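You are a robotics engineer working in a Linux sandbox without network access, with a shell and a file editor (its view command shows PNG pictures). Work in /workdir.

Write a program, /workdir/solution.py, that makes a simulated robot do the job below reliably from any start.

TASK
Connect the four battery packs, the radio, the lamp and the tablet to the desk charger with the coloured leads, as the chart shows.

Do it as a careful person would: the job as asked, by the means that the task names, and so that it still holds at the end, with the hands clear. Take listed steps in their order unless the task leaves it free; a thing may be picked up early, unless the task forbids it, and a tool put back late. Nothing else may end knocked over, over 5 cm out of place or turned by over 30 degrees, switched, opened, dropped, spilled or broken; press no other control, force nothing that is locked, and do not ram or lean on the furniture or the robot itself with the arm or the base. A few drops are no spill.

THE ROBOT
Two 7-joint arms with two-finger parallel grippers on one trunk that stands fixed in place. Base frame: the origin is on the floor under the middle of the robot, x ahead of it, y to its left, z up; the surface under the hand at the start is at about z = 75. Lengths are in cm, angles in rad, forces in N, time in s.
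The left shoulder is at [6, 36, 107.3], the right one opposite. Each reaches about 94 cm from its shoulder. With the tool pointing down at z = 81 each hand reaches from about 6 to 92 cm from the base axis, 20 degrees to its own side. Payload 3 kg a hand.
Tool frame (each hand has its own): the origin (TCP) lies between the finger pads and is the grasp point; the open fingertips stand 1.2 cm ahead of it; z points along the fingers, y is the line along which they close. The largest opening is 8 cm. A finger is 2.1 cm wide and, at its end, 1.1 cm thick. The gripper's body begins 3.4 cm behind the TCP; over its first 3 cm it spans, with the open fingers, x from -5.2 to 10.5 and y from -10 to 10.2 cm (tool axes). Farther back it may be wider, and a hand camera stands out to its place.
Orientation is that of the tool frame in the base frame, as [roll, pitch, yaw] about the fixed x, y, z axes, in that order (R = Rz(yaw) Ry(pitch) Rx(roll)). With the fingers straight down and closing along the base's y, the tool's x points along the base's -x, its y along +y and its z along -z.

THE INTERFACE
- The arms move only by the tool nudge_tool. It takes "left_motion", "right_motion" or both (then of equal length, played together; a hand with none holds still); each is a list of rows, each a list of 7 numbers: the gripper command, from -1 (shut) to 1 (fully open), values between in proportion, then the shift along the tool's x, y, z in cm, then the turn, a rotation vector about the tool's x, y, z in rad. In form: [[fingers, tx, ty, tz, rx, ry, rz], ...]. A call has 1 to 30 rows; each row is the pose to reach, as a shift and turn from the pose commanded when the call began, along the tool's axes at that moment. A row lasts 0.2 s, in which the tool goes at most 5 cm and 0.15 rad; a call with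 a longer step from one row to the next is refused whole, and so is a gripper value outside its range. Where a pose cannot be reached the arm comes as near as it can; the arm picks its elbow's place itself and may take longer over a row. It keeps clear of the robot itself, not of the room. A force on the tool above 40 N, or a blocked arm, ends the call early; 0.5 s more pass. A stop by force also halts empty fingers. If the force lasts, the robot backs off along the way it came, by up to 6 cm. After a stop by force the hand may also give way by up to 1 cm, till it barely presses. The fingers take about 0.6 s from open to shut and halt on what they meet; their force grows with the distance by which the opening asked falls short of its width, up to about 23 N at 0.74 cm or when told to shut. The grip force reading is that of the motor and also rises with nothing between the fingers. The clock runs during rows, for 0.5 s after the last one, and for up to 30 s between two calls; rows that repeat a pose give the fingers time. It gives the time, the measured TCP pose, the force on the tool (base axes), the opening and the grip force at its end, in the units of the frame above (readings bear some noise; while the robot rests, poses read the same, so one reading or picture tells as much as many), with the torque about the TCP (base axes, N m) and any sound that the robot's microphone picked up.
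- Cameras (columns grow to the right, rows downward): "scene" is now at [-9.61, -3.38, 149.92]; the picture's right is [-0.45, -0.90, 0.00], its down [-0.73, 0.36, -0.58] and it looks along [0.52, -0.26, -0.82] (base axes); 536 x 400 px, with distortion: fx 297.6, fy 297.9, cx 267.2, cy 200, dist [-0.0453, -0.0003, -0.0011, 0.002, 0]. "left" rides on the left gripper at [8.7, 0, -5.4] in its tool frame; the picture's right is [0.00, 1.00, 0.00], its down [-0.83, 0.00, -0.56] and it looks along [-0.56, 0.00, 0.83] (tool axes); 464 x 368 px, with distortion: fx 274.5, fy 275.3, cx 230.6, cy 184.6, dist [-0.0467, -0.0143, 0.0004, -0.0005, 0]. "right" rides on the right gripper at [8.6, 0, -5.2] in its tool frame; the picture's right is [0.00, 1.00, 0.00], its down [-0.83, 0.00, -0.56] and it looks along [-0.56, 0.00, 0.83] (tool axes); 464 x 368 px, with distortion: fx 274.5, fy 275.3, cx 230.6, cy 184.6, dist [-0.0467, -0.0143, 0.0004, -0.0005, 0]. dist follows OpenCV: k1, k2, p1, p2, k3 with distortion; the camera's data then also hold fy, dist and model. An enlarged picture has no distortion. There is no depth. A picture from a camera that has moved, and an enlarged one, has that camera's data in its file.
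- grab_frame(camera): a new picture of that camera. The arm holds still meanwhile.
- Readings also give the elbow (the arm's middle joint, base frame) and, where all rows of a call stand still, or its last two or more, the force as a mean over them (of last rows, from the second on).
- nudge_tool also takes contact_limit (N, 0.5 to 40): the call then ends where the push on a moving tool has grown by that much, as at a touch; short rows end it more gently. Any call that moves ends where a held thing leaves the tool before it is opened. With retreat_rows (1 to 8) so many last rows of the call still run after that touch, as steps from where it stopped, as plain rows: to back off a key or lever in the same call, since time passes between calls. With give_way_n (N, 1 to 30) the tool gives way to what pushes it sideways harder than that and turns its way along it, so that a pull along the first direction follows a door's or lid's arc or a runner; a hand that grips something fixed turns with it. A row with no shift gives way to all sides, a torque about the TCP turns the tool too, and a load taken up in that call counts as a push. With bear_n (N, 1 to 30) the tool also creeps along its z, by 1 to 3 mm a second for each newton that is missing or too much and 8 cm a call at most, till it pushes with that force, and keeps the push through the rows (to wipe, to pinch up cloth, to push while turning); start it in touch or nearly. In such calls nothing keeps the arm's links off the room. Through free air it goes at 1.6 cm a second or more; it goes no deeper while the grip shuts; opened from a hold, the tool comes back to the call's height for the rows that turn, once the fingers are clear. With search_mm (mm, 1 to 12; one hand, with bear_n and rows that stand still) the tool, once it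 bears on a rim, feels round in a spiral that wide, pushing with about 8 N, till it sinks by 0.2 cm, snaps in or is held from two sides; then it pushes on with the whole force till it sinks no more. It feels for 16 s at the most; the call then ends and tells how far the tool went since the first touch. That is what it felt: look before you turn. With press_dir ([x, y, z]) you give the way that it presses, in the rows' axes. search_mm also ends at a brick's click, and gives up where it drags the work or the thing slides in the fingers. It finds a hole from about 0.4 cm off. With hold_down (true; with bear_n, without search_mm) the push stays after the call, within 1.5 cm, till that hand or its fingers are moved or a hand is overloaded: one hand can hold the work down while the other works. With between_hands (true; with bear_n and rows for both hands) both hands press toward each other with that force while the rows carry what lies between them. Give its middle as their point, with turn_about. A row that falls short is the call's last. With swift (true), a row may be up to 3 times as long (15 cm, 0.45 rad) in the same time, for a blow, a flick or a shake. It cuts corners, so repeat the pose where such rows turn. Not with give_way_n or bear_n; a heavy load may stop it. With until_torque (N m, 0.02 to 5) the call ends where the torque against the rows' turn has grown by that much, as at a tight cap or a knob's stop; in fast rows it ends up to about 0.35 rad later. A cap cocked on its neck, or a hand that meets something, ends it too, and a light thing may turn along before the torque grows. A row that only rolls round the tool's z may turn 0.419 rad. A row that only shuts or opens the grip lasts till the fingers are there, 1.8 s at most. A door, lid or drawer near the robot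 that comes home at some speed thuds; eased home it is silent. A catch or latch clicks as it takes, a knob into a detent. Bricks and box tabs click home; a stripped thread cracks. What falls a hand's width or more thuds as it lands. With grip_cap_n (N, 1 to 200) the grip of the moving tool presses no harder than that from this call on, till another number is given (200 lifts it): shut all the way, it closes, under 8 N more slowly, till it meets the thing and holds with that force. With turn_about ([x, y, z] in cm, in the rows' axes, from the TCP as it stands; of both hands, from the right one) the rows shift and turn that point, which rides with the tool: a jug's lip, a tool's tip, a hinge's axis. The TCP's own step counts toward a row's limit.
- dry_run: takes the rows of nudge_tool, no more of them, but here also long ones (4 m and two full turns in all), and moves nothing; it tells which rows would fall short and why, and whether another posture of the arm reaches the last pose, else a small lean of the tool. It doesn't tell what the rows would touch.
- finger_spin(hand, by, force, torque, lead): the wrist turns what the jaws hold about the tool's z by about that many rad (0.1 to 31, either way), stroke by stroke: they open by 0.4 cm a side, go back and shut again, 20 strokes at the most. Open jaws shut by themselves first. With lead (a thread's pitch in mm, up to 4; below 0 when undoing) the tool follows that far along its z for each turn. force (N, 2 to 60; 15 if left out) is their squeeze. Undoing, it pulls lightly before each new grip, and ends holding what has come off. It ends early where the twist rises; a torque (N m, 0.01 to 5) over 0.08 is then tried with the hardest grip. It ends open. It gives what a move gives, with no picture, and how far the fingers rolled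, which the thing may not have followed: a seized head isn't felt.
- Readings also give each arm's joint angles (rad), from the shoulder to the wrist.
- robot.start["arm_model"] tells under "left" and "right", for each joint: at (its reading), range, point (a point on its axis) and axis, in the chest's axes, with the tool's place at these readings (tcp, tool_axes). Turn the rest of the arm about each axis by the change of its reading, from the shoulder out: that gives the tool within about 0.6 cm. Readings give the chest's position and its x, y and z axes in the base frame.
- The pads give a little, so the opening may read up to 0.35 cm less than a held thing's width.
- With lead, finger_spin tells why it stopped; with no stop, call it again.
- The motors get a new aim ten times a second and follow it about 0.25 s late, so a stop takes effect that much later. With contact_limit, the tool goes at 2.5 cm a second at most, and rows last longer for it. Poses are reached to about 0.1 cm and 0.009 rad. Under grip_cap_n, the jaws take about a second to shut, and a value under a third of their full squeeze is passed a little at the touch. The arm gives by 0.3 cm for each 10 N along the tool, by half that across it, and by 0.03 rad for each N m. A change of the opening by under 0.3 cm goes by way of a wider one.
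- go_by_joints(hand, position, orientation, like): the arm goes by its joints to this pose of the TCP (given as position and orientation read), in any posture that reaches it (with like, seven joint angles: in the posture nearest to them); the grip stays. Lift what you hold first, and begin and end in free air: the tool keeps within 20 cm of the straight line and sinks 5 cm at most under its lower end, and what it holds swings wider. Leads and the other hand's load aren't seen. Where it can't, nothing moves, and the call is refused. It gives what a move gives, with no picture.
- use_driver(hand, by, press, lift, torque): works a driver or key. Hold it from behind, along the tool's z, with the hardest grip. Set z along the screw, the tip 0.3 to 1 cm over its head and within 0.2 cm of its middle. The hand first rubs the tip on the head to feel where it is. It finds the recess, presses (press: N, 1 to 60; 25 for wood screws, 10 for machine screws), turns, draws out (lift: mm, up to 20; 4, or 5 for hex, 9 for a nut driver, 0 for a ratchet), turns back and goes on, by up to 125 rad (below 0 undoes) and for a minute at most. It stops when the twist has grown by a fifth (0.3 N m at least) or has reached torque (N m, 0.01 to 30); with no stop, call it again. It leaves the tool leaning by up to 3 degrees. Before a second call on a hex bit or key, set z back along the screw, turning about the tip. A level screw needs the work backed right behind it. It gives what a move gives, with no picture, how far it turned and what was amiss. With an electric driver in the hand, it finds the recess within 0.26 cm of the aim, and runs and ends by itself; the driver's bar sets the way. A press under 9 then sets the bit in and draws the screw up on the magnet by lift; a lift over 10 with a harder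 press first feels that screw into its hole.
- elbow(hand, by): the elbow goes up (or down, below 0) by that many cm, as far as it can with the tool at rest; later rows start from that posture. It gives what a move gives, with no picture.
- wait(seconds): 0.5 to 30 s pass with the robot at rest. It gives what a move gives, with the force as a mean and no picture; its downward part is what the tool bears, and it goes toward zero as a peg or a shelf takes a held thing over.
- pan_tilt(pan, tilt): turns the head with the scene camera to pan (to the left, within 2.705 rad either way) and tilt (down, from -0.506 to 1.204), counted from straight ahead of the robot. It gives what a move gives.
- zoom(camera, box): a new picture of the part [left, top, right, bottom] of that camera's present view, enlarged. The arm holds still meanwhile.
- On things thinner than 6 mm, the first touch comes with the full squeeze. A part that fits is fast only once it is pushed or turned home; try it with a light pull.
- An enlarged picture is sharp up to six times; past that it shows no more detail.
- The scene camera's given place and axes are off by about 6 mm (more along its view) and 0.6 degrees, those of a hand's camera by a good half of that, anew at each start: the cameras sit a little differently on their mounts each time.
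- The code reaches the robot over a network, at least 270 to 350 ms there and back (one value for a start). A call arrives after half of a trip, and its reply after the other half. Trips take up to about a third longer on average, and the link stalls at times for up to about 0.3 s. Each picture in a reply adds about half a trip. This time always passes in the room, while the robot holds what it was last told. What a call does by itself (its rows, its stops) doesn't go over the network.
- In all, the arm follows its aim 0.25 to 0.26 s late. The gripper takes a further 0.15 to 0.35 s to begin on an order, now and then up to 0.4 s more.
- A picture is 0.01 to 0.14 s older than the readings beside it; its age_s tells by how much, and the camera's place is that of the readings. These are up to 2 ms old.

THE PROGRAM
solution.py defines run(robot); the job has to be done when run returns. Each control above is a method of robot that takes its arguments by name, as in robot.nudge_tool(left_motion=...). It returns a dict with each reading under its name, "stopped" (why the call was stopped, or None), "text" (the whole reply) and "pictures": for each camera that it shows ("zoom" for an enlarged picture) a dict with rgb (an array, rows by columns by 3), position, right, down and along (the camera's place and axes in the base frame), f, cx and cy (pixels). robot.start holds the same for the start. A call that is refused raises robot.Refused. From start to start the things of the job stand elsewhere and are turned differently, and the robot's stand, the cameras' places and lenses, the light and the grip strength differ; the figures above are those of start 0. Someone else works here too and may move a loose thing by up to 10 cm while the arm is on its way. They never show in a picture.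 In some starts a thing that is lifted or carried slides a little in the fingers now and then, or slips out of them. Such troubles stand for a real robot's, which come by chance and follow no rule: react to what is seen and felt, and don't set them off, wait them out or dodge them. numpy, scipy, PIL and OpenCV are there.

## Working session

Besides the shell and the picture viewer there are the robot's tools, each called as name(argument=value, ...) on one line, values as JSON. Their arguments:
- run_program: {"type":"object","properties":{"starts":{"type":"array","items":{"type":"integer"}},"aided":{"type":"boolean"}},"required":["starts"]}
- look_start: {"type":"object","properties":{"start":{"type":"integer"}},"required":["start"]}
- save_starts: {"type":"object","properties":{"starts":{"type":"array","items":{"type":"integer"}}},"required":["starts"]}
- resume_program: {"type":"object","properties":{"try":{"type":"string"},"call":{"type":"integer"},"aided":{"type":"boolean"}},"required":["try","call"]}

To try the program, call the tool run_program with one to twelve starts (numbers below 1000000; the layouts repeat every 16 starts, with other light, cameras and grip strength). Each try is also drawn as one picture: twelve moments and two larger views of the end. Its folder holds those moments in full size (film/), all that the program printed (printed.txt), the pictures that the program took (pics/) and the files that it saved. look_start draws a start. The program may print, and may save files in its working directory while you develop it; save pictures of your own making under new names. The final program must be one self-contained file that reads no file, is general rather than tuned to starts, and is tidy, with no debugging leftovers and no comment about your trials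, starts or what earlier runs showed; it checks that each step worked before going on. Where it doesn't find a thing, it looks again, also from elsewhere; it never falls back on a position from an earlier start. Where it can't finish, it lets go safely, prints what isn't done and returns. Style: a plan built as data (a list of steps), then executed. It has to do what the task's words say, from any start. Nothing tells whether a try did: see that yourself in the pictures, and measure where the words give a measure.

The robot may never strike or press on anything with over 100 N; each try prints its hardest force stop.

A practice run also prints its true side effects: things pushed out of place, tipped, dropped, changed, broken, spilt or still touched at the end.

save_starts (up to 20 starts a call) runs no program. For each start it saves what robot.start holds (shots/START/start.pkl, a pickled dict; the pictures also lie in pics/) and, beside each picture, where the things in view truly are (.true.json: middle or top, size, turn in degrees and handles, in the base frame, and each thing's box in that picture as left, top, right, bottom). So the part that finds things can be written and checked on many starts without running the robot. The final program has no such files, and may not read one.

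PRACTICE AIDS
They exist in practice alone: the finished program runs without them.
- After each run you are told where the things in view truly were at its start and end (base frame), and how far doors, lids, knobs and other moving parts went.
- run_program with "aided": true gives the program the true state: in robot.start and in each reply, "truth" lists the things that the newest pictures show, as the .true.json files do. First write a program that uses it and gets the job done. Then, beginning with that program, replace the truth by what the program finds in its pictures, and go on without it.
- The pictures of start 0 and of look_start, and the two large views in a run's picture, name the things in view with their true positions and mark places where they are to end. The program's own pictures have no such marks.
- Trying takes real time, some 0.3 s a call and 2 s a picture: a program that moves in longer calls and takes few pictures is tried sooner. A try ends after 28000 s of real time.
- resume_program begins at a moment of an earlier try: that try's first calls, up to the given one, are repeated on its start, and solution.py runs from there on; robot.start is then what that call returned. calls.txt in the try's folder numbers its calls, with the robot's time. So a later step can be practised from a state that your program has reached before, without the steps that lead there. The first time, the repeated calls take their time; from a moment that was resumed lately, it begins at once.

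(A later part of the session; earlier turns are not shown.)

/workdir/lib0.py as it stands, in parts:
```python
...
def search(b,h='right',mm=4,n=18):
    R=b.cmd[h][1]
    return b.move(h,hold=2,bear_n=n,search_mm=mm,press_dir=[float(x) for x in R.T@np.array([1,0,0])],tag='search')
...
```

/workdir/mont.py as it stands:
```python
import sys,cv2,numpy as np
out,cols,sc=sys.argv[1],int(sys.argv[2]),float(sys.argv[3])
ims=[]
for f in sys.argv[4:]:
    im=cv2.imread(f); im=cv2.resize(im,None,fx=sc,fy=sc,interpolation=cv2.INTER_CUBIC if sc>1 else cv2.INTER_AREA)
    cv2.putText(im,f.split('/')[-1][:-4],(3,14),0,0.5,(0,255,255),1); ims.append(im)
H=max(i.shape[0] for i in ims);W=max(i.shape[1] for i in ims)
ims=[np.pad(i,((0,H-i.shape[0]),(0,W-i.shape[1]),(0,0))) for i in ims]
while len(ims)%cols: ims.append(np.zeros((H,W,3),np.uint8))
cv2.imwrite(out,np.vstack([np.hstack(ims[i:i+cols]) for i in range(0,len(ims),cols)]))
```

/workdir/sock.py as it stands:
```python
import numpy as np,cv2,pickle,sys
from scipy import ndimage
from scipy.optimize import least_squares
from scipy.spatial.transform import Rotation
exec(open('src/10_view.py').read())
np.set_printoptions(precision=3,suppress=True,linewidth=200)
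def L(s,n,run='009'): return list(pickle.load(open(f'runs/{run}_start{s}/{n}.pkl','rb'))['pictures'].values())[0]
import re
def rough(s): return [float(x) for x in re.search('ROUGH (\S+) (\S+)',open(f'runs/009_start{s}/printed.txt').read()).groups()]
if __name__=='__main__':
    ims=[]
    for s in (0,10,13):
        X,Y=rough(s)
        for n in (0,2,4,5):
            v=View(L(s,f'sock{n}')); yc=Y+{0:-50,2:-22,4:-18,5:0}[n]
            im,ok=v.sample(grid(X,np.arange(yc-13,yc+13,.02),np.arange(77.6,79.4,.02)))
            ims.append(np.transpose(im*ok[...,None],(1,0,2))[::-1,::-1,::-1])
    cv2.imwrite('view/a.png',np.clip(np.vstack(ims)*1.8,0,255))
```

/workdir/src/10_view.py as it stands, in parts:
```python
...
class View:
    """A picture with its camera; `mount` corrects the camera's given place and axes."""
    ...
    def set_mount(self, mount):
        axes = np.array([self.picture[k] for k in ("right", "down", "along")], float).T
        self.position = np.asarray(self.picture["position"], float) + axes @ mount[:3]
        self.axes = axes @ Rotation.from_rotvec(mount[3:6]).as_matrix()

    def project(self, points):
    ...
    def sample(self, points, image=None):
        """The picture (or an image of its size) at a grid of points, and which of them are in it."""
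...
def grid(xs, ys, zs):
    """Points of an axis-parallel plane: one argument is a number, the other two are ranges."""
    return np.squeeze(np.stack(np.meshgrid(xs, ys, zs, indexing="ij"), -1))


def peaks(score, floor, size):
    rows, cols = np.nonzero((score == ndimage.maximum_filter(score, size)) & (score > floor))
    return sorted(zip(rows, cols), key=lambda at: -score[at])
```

View /workdir/view/a.png

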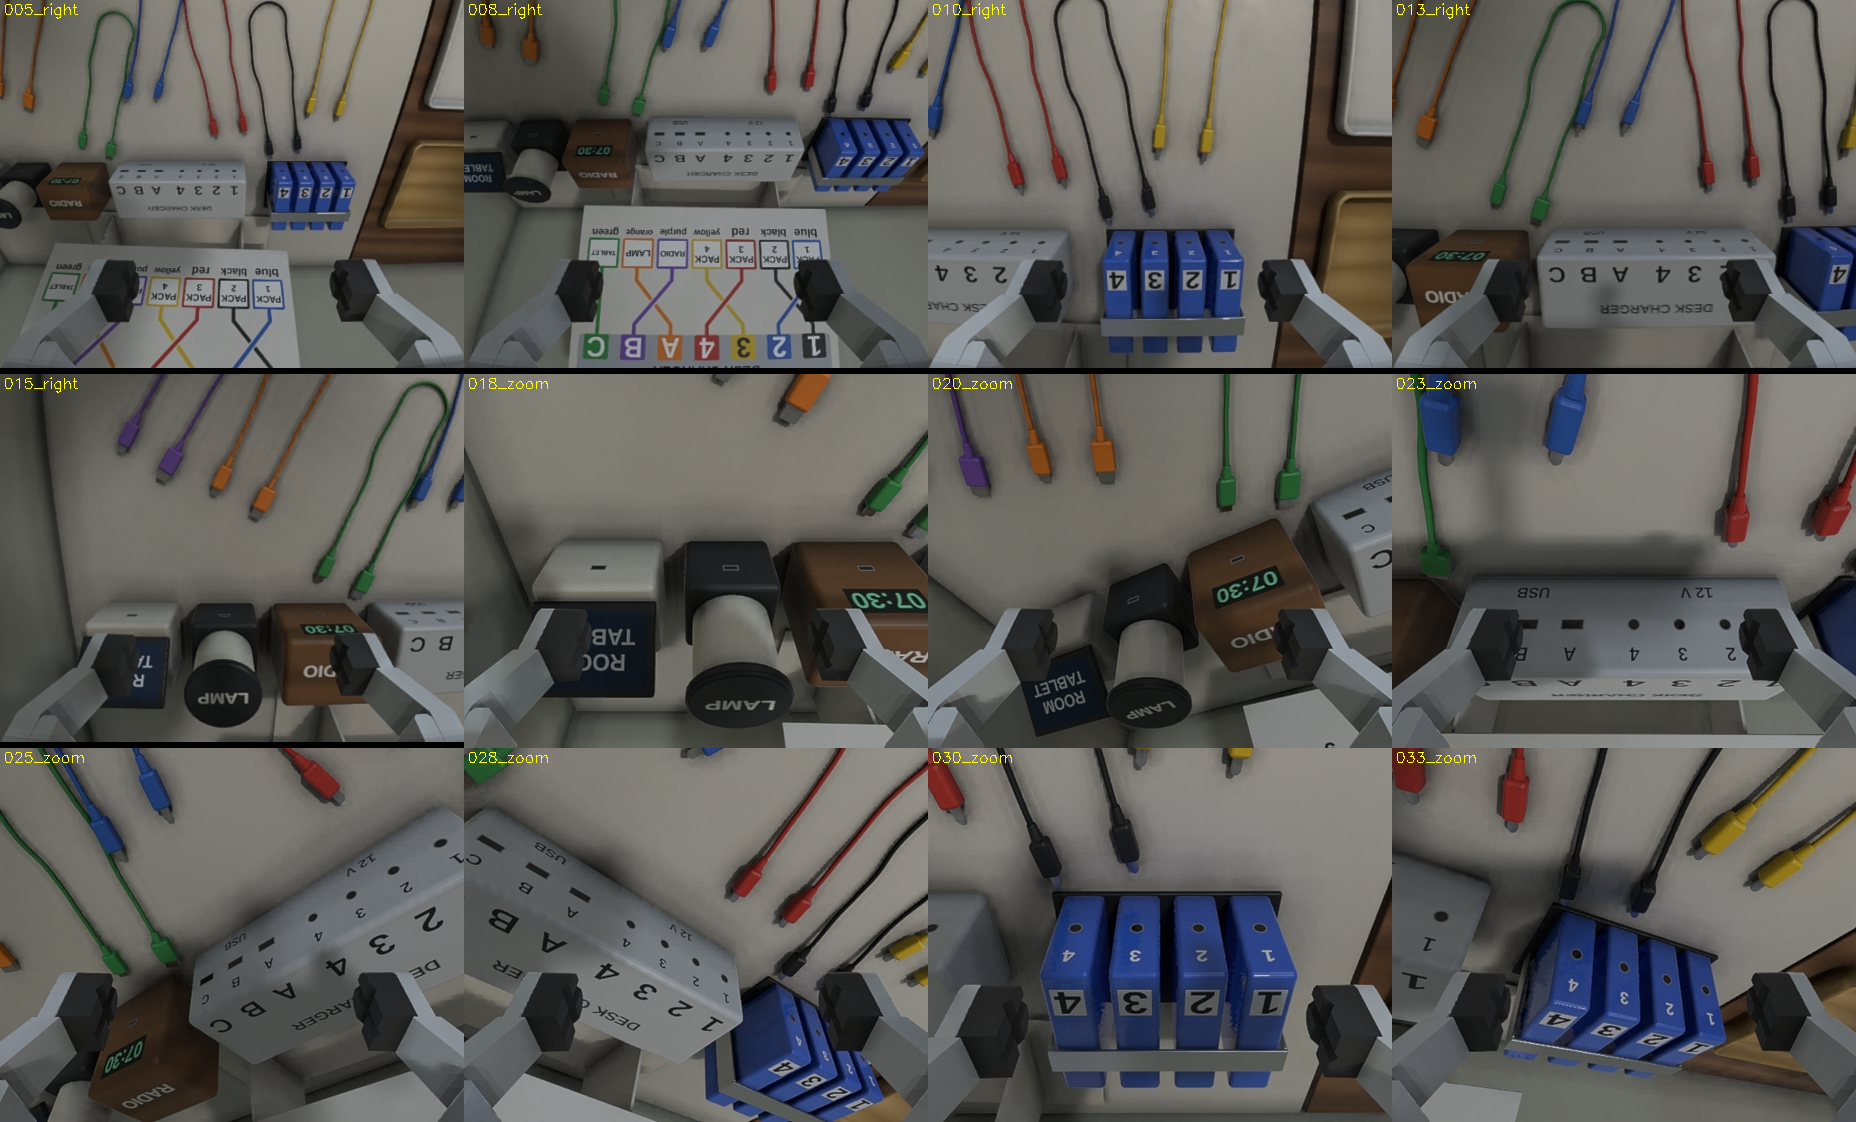

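```bash
cd /workdir && cat > ov.py <<'E'
from sock import *
ims=[]
for s in (0,2,5,7,8,10,13,14):
    X,Y=rough(s)
    G=grid(np.arange(X+6,X-30,-.08),np.arange(Y+12,Y-68,-.08),75.5)
    acc=np.zeros(G.shape);w=np.zeros(G.shape[:2])
    for n,ww in (('over',.01),('top0',1),('top1',1),('top2',1)):
        v=View(L(s,n)); im,ok=v.sample(G)
        uv=v.project(G); wt=ok*ww*np.exp(-((uv[...,0]-232)/60)**2)+1e-30
        acc+=im*wt[...,None]; w+=wt
    im=np.clip(acc/w[...,None]*1.5,0,255).astype(np.uint8)[...,::-1].copy()
    cv2.putText(im,str(s),(5,20),0,.7,(0,255,255),2); ims.append(im)
cv2.imwrite('view/a.png',np.vstack([np.hstack(ims[i:i+2]) for i in range(0,8,2)]))
E
python ov.py
```

```text
/workdir/sock.py:9: SyntaxWarning: invalid escape sequence '\S'
  def rough(s): return [float(x) for x in re.search('ROUGH (\S+) (\S+)',open(f'runs/009_start{s}/printed.txt').read()).groups()]
```

View /workdir/view/a.png

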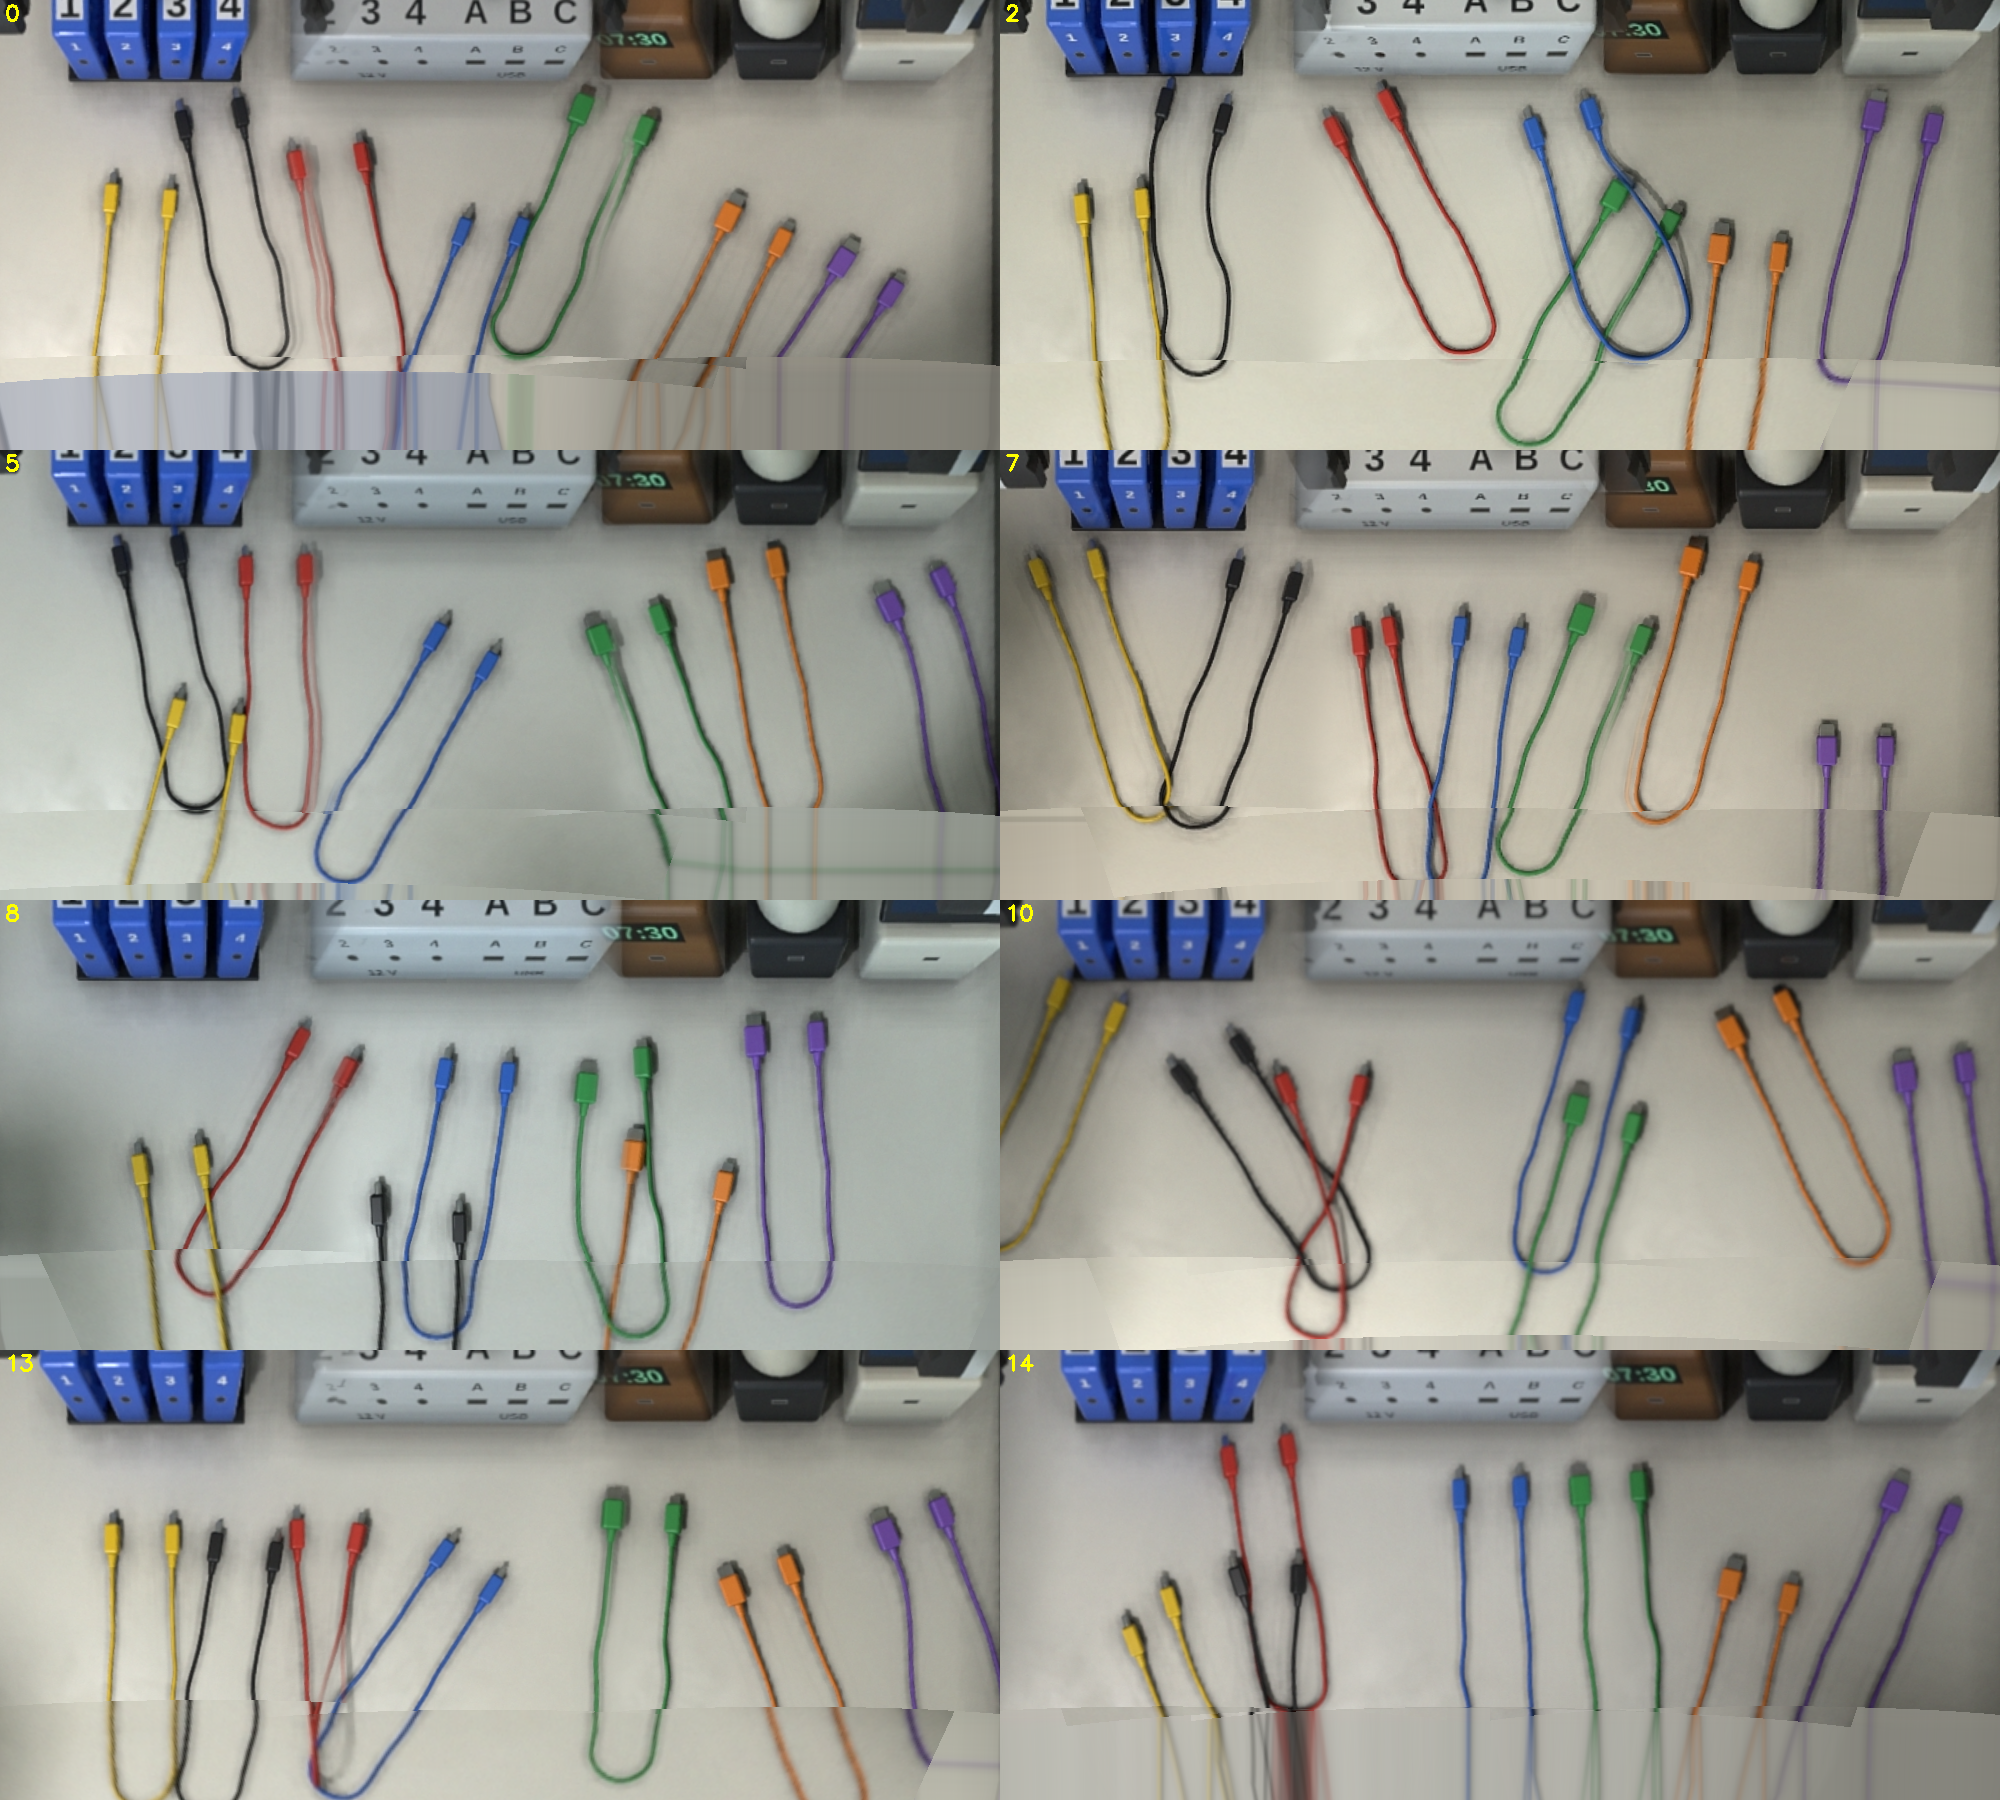

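```bash
cd /workdir && cat kin.py && cat > src/00_head.py <<'E'
import numpy as np
import cv2
from scipy import ndimage
from scipy.optimize import least_squares
from scipy.spatial.transform import Rotation
E
cat > src/20_sockets.py <<'E'
# ---------------------------------------------------------------- sockets

SOCKET_OPENINGS = {"round": (0.62, 0.62), "flat": (1.32, 0.54), "small": (0.93, 0.37)}
FACE_STEP = 0.025


def socket_filters(kind):
    """Averaging kernels for the four sides of a socket's light rim and three parts of its dark inside."""
    width, height = SOCKET_OPENINGS[kind]
    y, z = np.meshgrid(np.arange(-36, 37) * FACE_STEP, np.arange(-20, 21) * FACE_STEP, indexing="ij")
    if kind == "round":
        outside, sideways = np.hypot(y, z) - width / 2, np.abs(y) > np.abs(z)
    else:
        beyond_y, beyond_z = np.abs(y) - width / 2, np.abs(z) - height / 2
        outside, sideways = np.maximum(beyond_y, beyond_z), beyond_y > beyond_z
    rim, inside = (outside > 0.01) & (outside < 0.09), outside < -0.06
    third = (width - 0.12) / 6
    rims = [rim & sideways & (y > 0), rim & sideways & (y < 0), rim & ~sideways & (z > 0), rim & ~sideways & (z < 0)]
    insides = [inside & (y > third), inside & (y < -third), inside & (np.abs(y) <= third)]
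    edge = np.exp(-((outside - 0.05) / 0.04) ** 2) - np.exp(-((outside + 0.05) / 0.04) ** 2)
    return [[(m / m.sum()).astype(np.float32) for m in part] for part in (rims, insides)] + [edge - edge.mean()]


def spot_sockets(view, face_x, y_range, z_range):
    """The sockets that one picture shows on the upright plane through the devices' faces."""
    ys, zs = np.arange(*y_range, FACE_STEP), np.arange(*z_range, FACE_STEP)
    face, seen = view.sample(grid(face_x, ys, zs))
    seen = ndimage.minimum_filter(seen, (73, 41), mode="constant")
    light = np.log(face.mean(-1) + 6)
    found = []
    for kind in SOCKET_OPENINGS:
        rims, insides, edge = socket_filters(kind)
        score = (np.min([cv2.filter2D(light, -1, k) for k in rims], 0)
                 - np.max([cv2.filter2D(light, -1, k) for k in insides], 0)) * seen
        sharp = cv2.filter2D(light, -1, edge.astype(np.float32))
        for i, j in peaks(score, 0.18, 25):
            near = sharp[i - 4:i + 5, j - 4:j + 5]
            di, dj = ndimage.center_of_mass(np.maximum(near - 0.8 * near.max(), 0) + 1e-9)
            point = np.array([face_x, ys[i] + (di - 4) * FACE_STEP, zs[j] + (dj - 4) * FACE_STEP])
            around = np.concatenate([face[i - 36:i - 30, j - 8:j + 9], face[i + 31:i + 37, j - 8:j + 9]])
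            found.append({"kind": kind, "score": score[i, j], "point": point, "view": view,
                          "pixel": view.project(point), "face": np.median(around, (0, 1))})
    found.sort(key=lambda s: -s["score"])
    return [s for n, s in enumerate(found) if all(np.linalg.norm(s["point"] - t["point"]) > 0.9 for t in found[:n])]
E
cat > dev.py <<'E'
import glob,pickle,re,sys,json,time
for f in sorted(glob.glob('/workdir/src/*.py')): exec(compile(open(f).read(),f,'exec'))
np.set_printoptions(precision=3,suppress=True,linewidth=200)
def L(s,n,run='009'): return list(pickle.load(open(f'runs/{run}_start{s}/{n}.pkl','rb'))['pictures'].values())[0]
def rough(s): return [float(x) for x in re.search(r'ROUGH (\S+) (\S+)',open(f'runs/009_start{s}/printed.txt').read()).groups()]
S9=(0,2,5,7,8,10,13,14)
E
cat > t1.py <<'E'
from dev import *
for s in (0,10):
    X,Y=rough(s)
    for n in range(7):
        v=View(L(s,f'sock{n}')); t=time.time()
        F=spot_sockets(v,X,(Y-66,Y+10),(76.5,80.6))
        print(s,n,round(time.time()-t,2),' '.join(f"{f['kind'][0]}({f['point'][1]-Y:.2f},{f['point'][2]:.2f}|{f['score']:.2f})" for f in sorted(F,key=lambda f:-f['point'][1])))
E
python t1.py
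```

```text
import pickle,numpy as np
from scipy.spatial.transform import Rotation as Rot
from lib0 import ori
M=pickle.load(open('shots/0/start.pkl','rb'))['arm_model']
def fk(h,q):
    m=M[h]; R=np.eye(3); t=np.array([0,0,107.28]); J=[]
    for a,p,d in zip(m['axis'],m['point'],q-np.array(m['at'])):
        a=np.array(a);p=np.array(p); J.append((R@a,R@p+t))
        Q=Rot.from_rotvec(a*d).as_matrix(); t=t+R@(p-Q@p); R=R@Q
    P=R@np.array(m['tcp'])+t
    return P,R@np.array(m['tool_axes']).T,np.array([np.r_[np.cross(a,P-p),a] for a,p in J]).T
def ik(h,p,R):
    q=np.array(M[h]['at']);W=np.array([1,1,1,30,30,30])
    for i in range(80):
        P,Q,J=fk(h,q); e=np.r_[p-P,Rot.from_matrix(R@Q.T).as_rotvec()]*W
        J=J*W[:,None]; J[:,2]*=0.3
        dq=J.T@np.linalg.solve(J@J.T+1*np.eye(6),e); dq[2]*=.3; q=q+dq/max(1,np.abs(dq).max()/.2)
    return q,np.linalg.norm(e)
if __name__=='__main__':
  for th in (0.25,0.35,0.5,0.6):
    print(th)
    for x in (36,42,48,55,72):
        print(x,[ (lambda q,e:f'{q[3]:.2f}/{q[5]:.2f}'+('!' if e>.1 else ''))(*ik('right',np.array([x,y,76.6 if x<55 else 79.5]),ori(0,th))) for y in (-60,-50,-36,-20,0,12,24)])
0 0 1.29 s(-40.87,78.20|0.67) s(-50.25,78.16|0.62) s(-59.45,78.17|1.04)
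0 1 1.33 f(-32.19,78.12|1.04) s(-40.84,78.16|0.70) s(-50.27,78.18|0.47)
0 2 1.48 f(-10.70,77.37|0.22) r(-11.59,77.65|0.39) r(-16.44,78.23|1.05) r(-19.27,78.23|1.00) r(-22.09,78.23|0.83) r(-22.11,80.01|0.27) s(-25.88,79.77|0.22) f(-25.89,78.22|0.95) f(-28.71,78.23|0.35)
0 3 1.27 r(-13.86,78.04|1.02) r(-16.71,78.05|1.01) r(-19.56,78.06|0.99) r(-22.42,78.07|0.98) r(-22.43,79.85|0.28) r(-26.26,79.93|0.23) f(-26.26,78.08|0.91) f(-29.12,78.08|0.81) s(-31.90,79.71|0.18) f(-31.98,78.10|1.36) s(-40.66,78.13|0.22)
0 4 1.09 r(7.07,79.32|0.26) r(4.82,78.10|0.22) r(-1.89,78.08|0.31) r(-5.27,78.07|0.40) r(-8.79,76.95|0.23) r(-10.48,78.42|0.21) r(-11.29,79.14|0.30) r(-13.17,78.03|0.85) r(-16.05,78.01|0.91) r(-18.92,78.01|0.95) r(-21.80,77.99|0.88) r(-21.82,79.77|0.26) r(-25.62,79.83|0.21) f(-25.67,77.97|0.83) f(-28.55,77.95|0.89) f(-31.43,77.94|0.83)
0 5 1.52 r(4.70,78.15|0.88) r(1.36,78.16|0.88) s(-0.26,78.48|0.19) r(-1.97,78.16|1.05) r(-5.30,78.16|0.90)
0 6 1.46 r(8.35,79.34|0.25) r(4.86,78.19|0.80) r(1.52,78.18|0.91) r(-1.82,78.17|0.90) r(-5.16,78.16|1.10) r(-13.03,78.14|0.81)
10 0 1.52 s(-40.99,78.20|0.57) s(-50.88,78.19|0.38) s(-60.59,78.22|0.70)
10 1 1.42 f(-32.21,78.21|0.83) s(-41.26,78.23|0.35) s(-51.16,78.24|0.20)
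10 2 1.44 f(-10.06,77.00|0.24) r(-16.88,78.45|0.86) r(-19.85,78.45|0.77) r(-22.83,78.45|0.73) f(-26.84,78.46|0.83) f(-29.81,78.46|0.66)
10 3 1.6 r(-13.82,78.14|0.81) r(-16.81,78.14|0.79) r(-19.81,78.16|0.79) r(-22.81,78.16|0.77) f(-26.85,78.16|0.73) f(-29.85,78.17|0.71) f(-32.85,78.18|0.56)
10 4 1.61 f(6.57,79.68|0.20) r(-2.37,78.39|0.25) r(-5.84,78.38|0.24) r(-9.20,77.09|0.19) r(-11.96,79.49|0.19) r(-13.99,78.36|0.56) r(-16.95,78.35|0.68) r(-19.91,78.35|0.72) r(-22.87,78.34|0.70) f(-26.86,78.33|0.73) f(-29.83,78.32|0.81)
10 5 1.47 r(4.24,78.21|0.80) r(0.73,78.22|0.66) r(-2.78,78.22|0.72) r(-6.29,78.23|0.76)
10 6 1.52 r(9.12,79.10|0.21) r(4.26,78.47|0.70) r(0.79,78.47|0.76) r(-2.68,78.46|0.72) r(-6.15,78.46|0.78) r(-14.34,78.45|0.29)
```

```bash
cd /workdir && cat > t2.py <<'E'
from dev import *
def group(F):
    zs=np.array([f['point'][2] for f in F]); w=np.array([f['score'] for f in F])
    row=zs[np.argmax([(w*(np.abs(zs-z)<0.35)).sum() for z in zs])]
    F=[f for f in F if abs(f['point'][2]-row)<0.6]
    G=[]
    for f in sorted(F,key=lambda f:-f['score']):
        for g in G:
            if abs(g[0]['point'][1]-f['point'][1])<1.3:
                if g[0]['kind']==f['kind']: g.append(f)
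                break
        else: G.append([f])
    G=[g for g in G if len(g)>1 and sum(f['score'] for f in g)>0.55]
    return sorted(G,key=lambda g:-g[0]['point'][1])
def adjust(G,views,m0):
    P0=np.array([np.mean([f['point'] for f in g],0) for g in G])
    obs=[(v,[i for i,g in enumerate(G) for f in g if f['view'] is v],np.array([f['pixel'] for g in G for f in g if f['view'] is v])) for v in views]
    def res(x):
        P=x[6:].reshape(-1,3); out=[x[:3]/0.3*0.5,x[3:6]/0.006*0.5]
        for v,idx,px in obs:
            if not idx: continue
            v.set_mount(x[:6]); out.append(((v.project(P[idx])-px)/v.focal*np.linalg.norm(P[idx]-v.position,axis=1)[:,None]).ravel()/0.02)
        out.append((P[:,0]-P[:,0].mean())/0.5)
        return np.concatenate(out)
    r=least_squares(res,np.r_[m0,P0.ravel()],loss='soft_l1',x_scale=np.r_[[.1]*3,[.005]*3,[.1]*P0.size])
    cov=np.linalg.inv(r.jac.T@r.jac)
    e=res(r.x)[6:-len(G)]*0.02
    print(' rms',np.sqrt(np.mean(e**2)).round(4),'max',np.abs(e).max().round(3),'mount',r.x[:6],'sd',np.sqrt(np.diag(cov))[:9])
    return r.x[:6],r.x[6:].reshape(-1,3)
for s in S9:
    X,Y=rough(s); m=np.zeros(6); print(s,X,Y)
    views=[View(L(s,f'sock{n}')) for n in range(7)]; zr=(76.5,80.6)
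    for it in range(2):
        F=[f for v in views for f in spot_sockets(v,X,(Y-66,Y+10),zr)]
        G=group(F); m,P=adjust(G,views,m); X=np.median(P[:,0]); z=np.median(P[:,2]); zr=(z-1,z+1)
    print(' '.join(g[0]['kind'][0]+str(len(g)) for g in G)); print((P-[0,P[0,1],0]).T)
E
python t2.py
```

```text
0 56.802262560588346 -0.9993513159367016
 rms 0.1317 max 0.869 mount [-0.139  0.103 -0.981  0.007  0.003 -0.001] sd [0.04  0.056 0.069 0.001 0.002 0.001 0.032 0.028 0.07 ]
 rms 0.0067 max 0.021 mount [-0.141  0.079 -0.955  0.006  0.003 -0.001] sd [0.04  0.056 0.07  0.001 0.002 0.001 0.032 0.028 0.071]
r3 r2 r3 r3 r3 r3 r3 r3 f3 f3 f3 s3 s2
[[ 56.478  56.493  56.493  56.509  56.515  56.494  56.505  56.507  56.518  56.531  56.527  56.561  56.581]
 [  0.     -3.394  -6.788 -10.189 -18.189 -21.1   -23.994 -26.889 -30.784 -33.68  -36.579 -45.37  -54.988]
 [ 78.612  78.6    78.607  78.594  78.591  78.611  78.608  78.606  78.594  78.584  78.59   78.572  78.54 ]]
2 71.16334199035695 3.613479726383905
 rms 0.1531 max 1.262 mount [ 0.162  0.142 -0.232 -0.003  0.003  0.004] sd [0.05  0.083 0.129 0.001 0.002 0.001 0.052 0.036 0.113]
 rms 0.1563 max 1.254 mount [ 0.166  0.154 -0.245 -0.002  0.003  0.004] sd [0.051 0.087 0.132 0.001 0.002 0.001 0.053 0.036 0.114]
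r2 r2 r3 r3 r3 r3 r3 r3 f3 f3 f2 s3 s2
[[ 71.467  71.467  71.452  71.454  71.463  71.531  71.538  71.545  71.545  71.532  71.424  71.448  71.455]
 [  0.     -3.413  -6.829 -10.236 -18.264 -21.069 -23.995 -26.919 -30.858 -33.781 -36.585 -45.4   -55.025]
 [ 78.75   78.749  78.772  78.776  78.769  78.68   78.679  78.671  78.667  78.682  78.784  78.783  78.762]]
5 61.52244278925773 -5.780230856540759
 rms 0.0992 max 0.782 mount [-0.066 -0.186 -0.638 -0.004 -0.008 -0.002] sd [0.047 0.055 0.068 0.001 0.002 0.001 0.041 0.029 0.072]
 rms 0.0985 max 0.777 mount [-0.066 -0.187 -0.638 -0.004 -0.008 -0.002] sd [0.047 0.055 0.068 0.001 0.002 0.001 0.041 0.029 0.072]
r2 r2 r3 r3 r4 r3 r3 r3 f3 f3 f3 s3 s2
[[ 61.536  61.533  61.532  61.522  61.513  61.514  61.516  61.515  61.51   61.505  61.513  61.513  61.503]
 [  0.     -3.415  -6.816 -10.218 -18.234 -21.117 -24.017 -26.916 -30.824 -33.718 -36.619 -45.413 -55.005]
 [ 78.689  78.699  78.691  78.715  78.723  78.711  78.712  78.712  78.714  78.721  78.713  78.714  78.714]]
7 61.40143597228511 13.68524426965351
 rms 0.1194 max 1.02 mount [ 0.493  0.132 -0.564 -0.004  0.001  0.001] sd [0.051 0.058 0.071 0.001 0.002 0.001 0.042 0.031 0.074]
 rms 0.1206 max 1.031 mount [ 0.496  0.136 -0.567 -0.004  0.001  0.001] sd [0.051 0.059 0.071 0.001 0.002 0.001 0.042 0.031 0.074]
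r2 r2 r2 r3 r3 r4 r3 r3 f3 f3 f2 s3 s2 s2
[[ 61.506  61.507  61.518  61.51   61.514  61.487  61.5    61.501  61.491  61.491  61.505  61.518  61.514  61.506]
 [  0.     -3.401  -6.804 -10.203 -18.209 -21.124 -24.023 -26.922 -30.826 -33.721 -36.632 -45.425 -55.022 -64.395]
 [ 78.624  78.623  78.611  78.616  78.604  78.632  78.622  78.621  78.629  78.627  78.633  78.65   78.65   78.675]]
8 71.97730299458547 15.12276170370943
 rms 0.0033 max 0.01 mount [ 0.155 -0.059  0.458  0.005 -0.007 -0.002] sd [0.054 0.082 0.164 0.002 0.002 0.001 0.04  0.031 0.144]
 rms 0.0043 max 0.018 mount [ 0.167 -0.082  0.471  0.004 -0.008 -0.002] sd [0.047 0.073 0.116 0.001 0.002 0.001 0.039 0.03  0.098]
r2 r2 r3 r3 r2 r3 r3 r3 f3 f2 f2 s3 s2
[[ 71.374  71.384  71.386  71.393  71.399  71.408  71.419  71.417  71.422  71.416  71.408  71.418  71.422]
 [  0.     -3.398  -6.798 -10.2   -18.197 -21.099 -24.002 -26.91  -30.826 -33.729 -36.605 -45.416 -55.023]
 [ 78.682  78.679  78.673  78.672  78.654  78.643  78.638  78.642  78.63   78.639  78.673  78.672  78.674]]
10 61.60550259002725 14.522638838952007
 rms 0.0077 max 0.016 mount [0.083 0.336 0.095 0.003 0.002 0.   ] sd [0.052 0.062 0.07  0.001 0.002 0.001 0.046 0.032 0.075]
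 rms 0.0068 max 0.018 mount [0.1   0.368 0.004 0.003 0.001 0.   ] sd [0.058 0.082 0.124 0.002 0.002 0.001 0.045 0.033 0.104]
r2 r2 r3 r3 r2 r3 r3 r3 f3 f3 f2 s2
[[ 61.431  61.444  61.439  61.438  61.454  61.45   61.452  61.448  61.438  61.432  61.402  61.46 ]
 [  0.     -3.402  -6.813 -10.226 -18.195 -21.096 -24.008 -26.921 -30.84  -33.749 -36.604 -45.408]
 [ 78.861  78.855  78.854  78.858  78.821  78.824  78.825  78.828  78.833  78.838  78.902  78.833]]
13 76.0553016495394 9.234086855196539
 rms 0.0052 max 0.021 mount [-0.21  -0.039 -0.063 -0.004 -0.002  0.   ] sd [0.051 0.071 0.105 0.001 0.002 0.001 0.043 0.033 0.087]
 rms 0.0051 max 0.019 mount [-0.21  -0.042 -0.059 -0.004 -0.002  0.   ] sd [0.051 0.071 0.105 0.001 0.002 0.001 0.043 0.033 0.086]
r2 r3 r3 r3 r2 r3 r3 r3 f3 f3 f2 s2 s2
[[ 76.487  76.471  76.479  76.484  76.491  76.443  76.446  76.438  76.433  76.431  76.457  76.499  76.48 ]
 [  0.     -3.403  -6.798 -10.195 -18.182 -21.108 -24.004 -26.899 -30.791 -33.677 -36.615 -45.409 -55.019]
 [ 78.566  78.571  78.565  78.559  78.54   78.59   78.588  78.593  78.591  78.592  78.576  78.546  78.549]]
14 55.538426168246936 10.106250886820845
 rms 0.0053 max 0.02 mount [-0.098  0.295  0.333 -0.007 -0.007  0.001] sd [0.056 0.081 0.122 0.001 0.002 0.001 0.044 0.031 0.102]
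 rms 0.0052 max 0.02 mount [-0.1    0.296  0.335 -0.007 -0.007  0.001] sd [0.056 0.081 0.122 0.001 0.002 0.001 0.044 0.031 0.102]
r2 r3 r3 r3 r3 r3 r3 f3 f2 f2 s2 s2
[[ 56.499  56.489  56.484  56.476  56.456  56.453  56.451  56.449  56.417  56.476  56.497  56.499]
 [  0.     -3.405  -6.809 -10.213 -21.113 -24.008 -26.906 -30.803 -33.699 -36.639 -45.418 -55.017]
 [ 78.483  78.494  78.5    78.506  78.525  78.529  78.531  78.53   78.564  78.506  78.506  78.485]]
```

```bash
cd /workdir && ls runs/002_start0/pics runs/003_start0/pics | head -80 | tr '\n' ' '; python mont.py view/a.png 3 1.3 runs/009_start14/pics/015_right.png runs/009_start13/pics/01[56]_right.png runs/009_start7/pics/01[56]_right.png shots/13/pics/*scene.png shots/7/pics/*scene.png shots/14/pics/*scene.png 2>&1 | tail -1; ls runs/009_start13/pics shots/13/pics
```

```text
runs/002_start0/pics: 000_left.json 000_left.png 000_right.json 000_right.png 000_scene.json 000_scene.png 003_zoom.json 003_zoom.png 004_zoom.json 004_zoom.png 007_right.json 007_right.png 008_zoom.json 008_zoom.png 010_right.json 010_right.png 011_zoom.json 011_zoom.png 013_right.json 013_right.png 015_zoom.json 015_zoom.png 017_right.json 017_right.png 018_zoom.json 018_zoom.png 020_right.json 020_right.png 021_zoom.json 021_zoom.png  runs/003_start0/pics: 000_left.json 000_left.png 000_right.json 000_right.png 000_scene.json 000_scene.png 003_zoom.json 003_zoom.png 006_zoom.json 006_zoom.png 008_zoom.json 008_zoom.png 011_zoom.json 011_zoom.png 013_zoom.json 013_zoom.png 016_zoom.json 016_zoom.png 018_zoom.json 018_zoom.png 021_zoom.json 021_zoom.png 023_zoom.json 023_zoom.png 026_zoom.json 026_zoom.png 028_zoom.json 028_zoom.png 029_zoom.json 029_zoom.png 033_left.json 033_left.png 034_zoom.json 034_zoom.png 037_zoom.json 037_zoom.png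 038_right.json 038_right.png runs/009_start13/pics:
000_left.json
000_left.png
000_right.json
000_right.png
000_scene.json
000_scene.png
005_right.json
005_right.png
007_right.json
007_right.png
010_right.json
010_right.png
013_right.json
013_right.png
015_right.json
015_right.png
018_zoom.json
018_zoom.png
020_zoom.json
020_zoom.png
023_zoom.json
023_zoom.png
025_zoom.json
025_zoom.png
028_zoom.json
028_zoom.png
030_zoom.json
030_zoom.png
033_zoom.json
033_zoom.png

shots/13/pics:
000_left.json
000_left.png
000_left.true.json
000_right.json
000_right.png
000_right.true.json
000_scene.json
000_scene.png
000_scene.true.json
```

View /workdir/view/a.png

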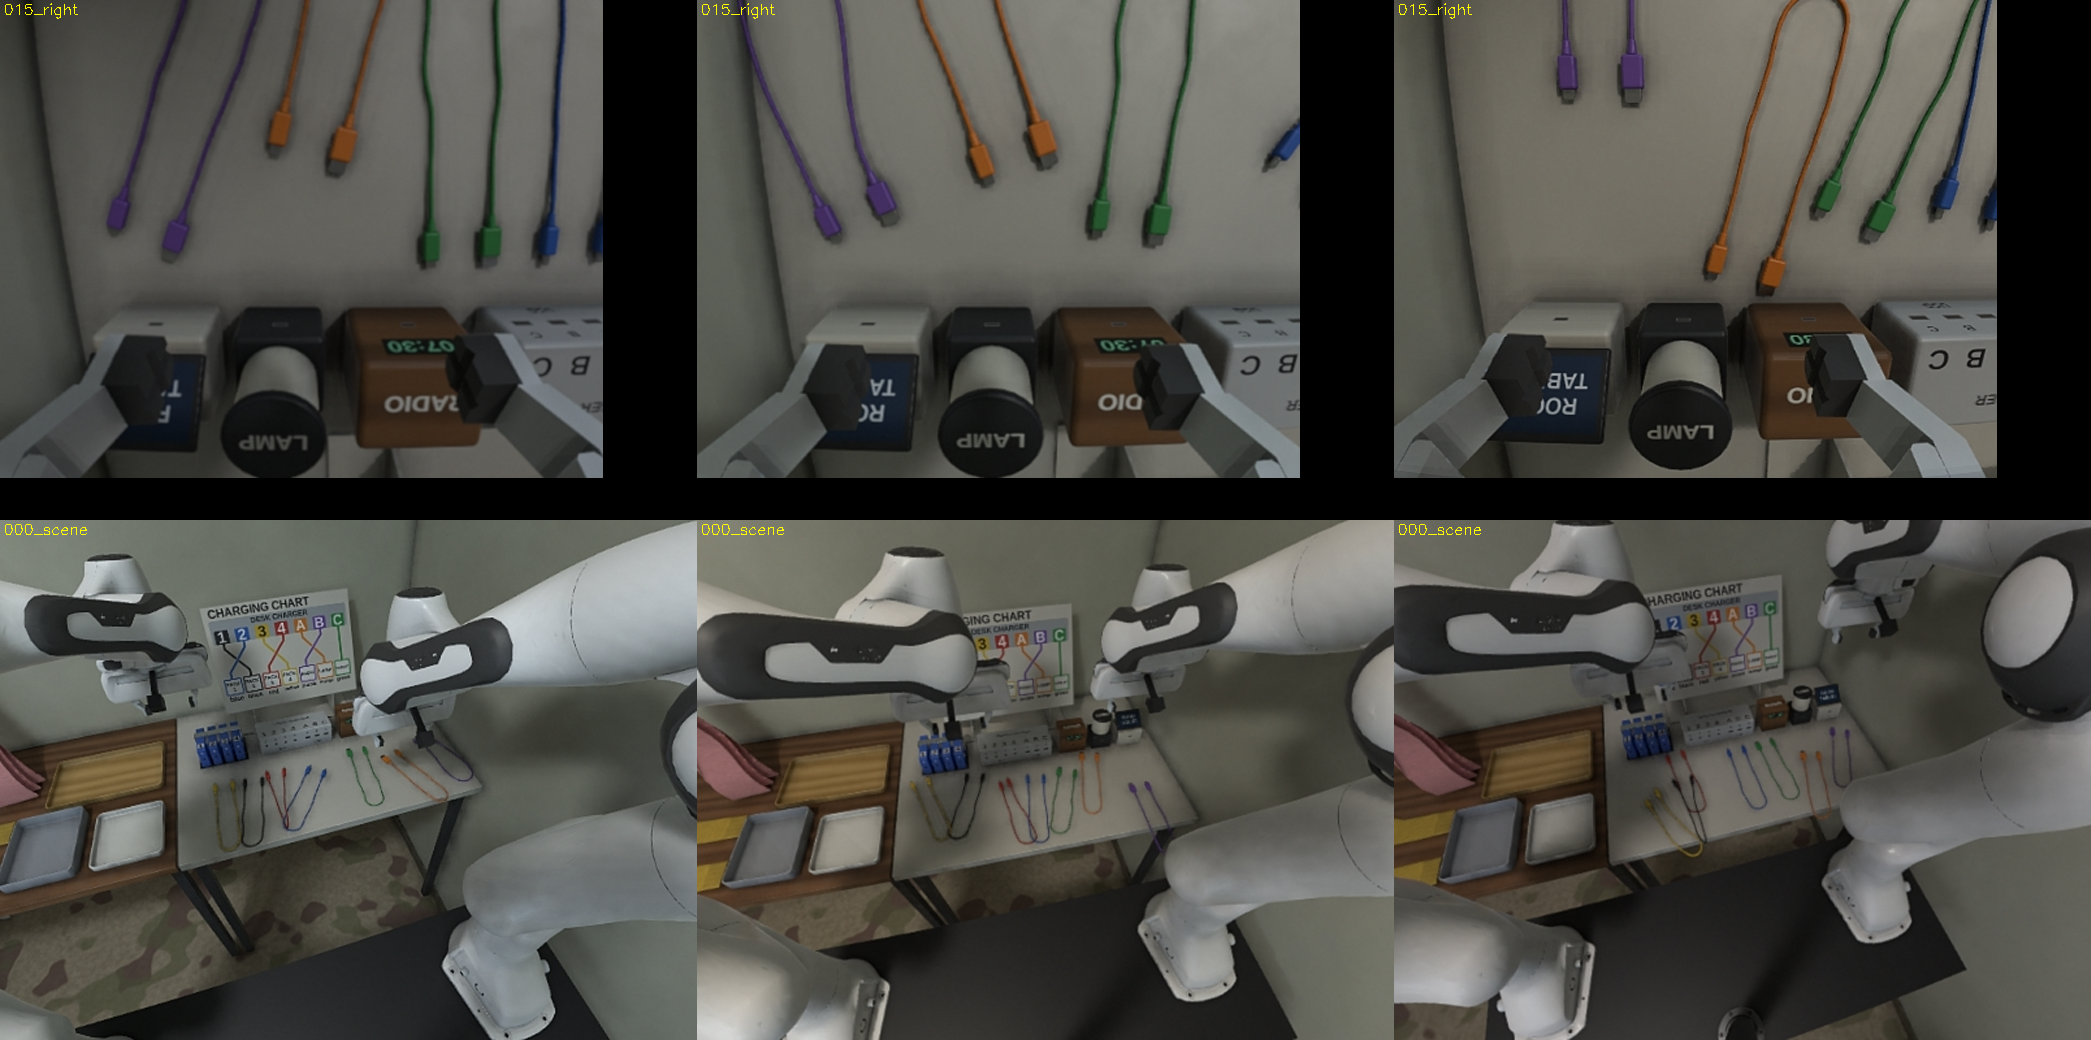

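```bash
cd /workdir && cat > t3.py <<'E'
from dev import *
ims=[]
for s in (13,7,2,8):
    X,Y=rough(s)
    v=View(pickle.load(open(f'shots/{s}/start.pkl','rb'))['pictures']['scene'])
    for z in (0,75):
        G=grid(np.arange(X+30,X-90,-.25),np.arange(Y-20,Y-110,-.25),z)
        im,ok=v.sample(G); im=np.clip(im*1.6*ok[...,None],0,255).astype(np.uint8)[...,::-1].copy()
        for y in range(-30,-110,-10):
            u=int((-20-y)/.25); cv2.line(im,(u,0),(u,480),(0,255,255),1) if y in(-60,-70,-80) and 0 else None
            for r in range(0,480,40): cv2.circle(im,(u,r),1,(0,255,255),-1)
            cv2.putText(im,str(y),(u-14,12),0,.35,(0,255,255),1)
        ims.append(im)
cv2.imwrite('view/a.png',np.vstack([np.hstack(ims[0::2]),np.hstack(ims[1::2])]))
E
python t3.py
```

```text
(no output)
```

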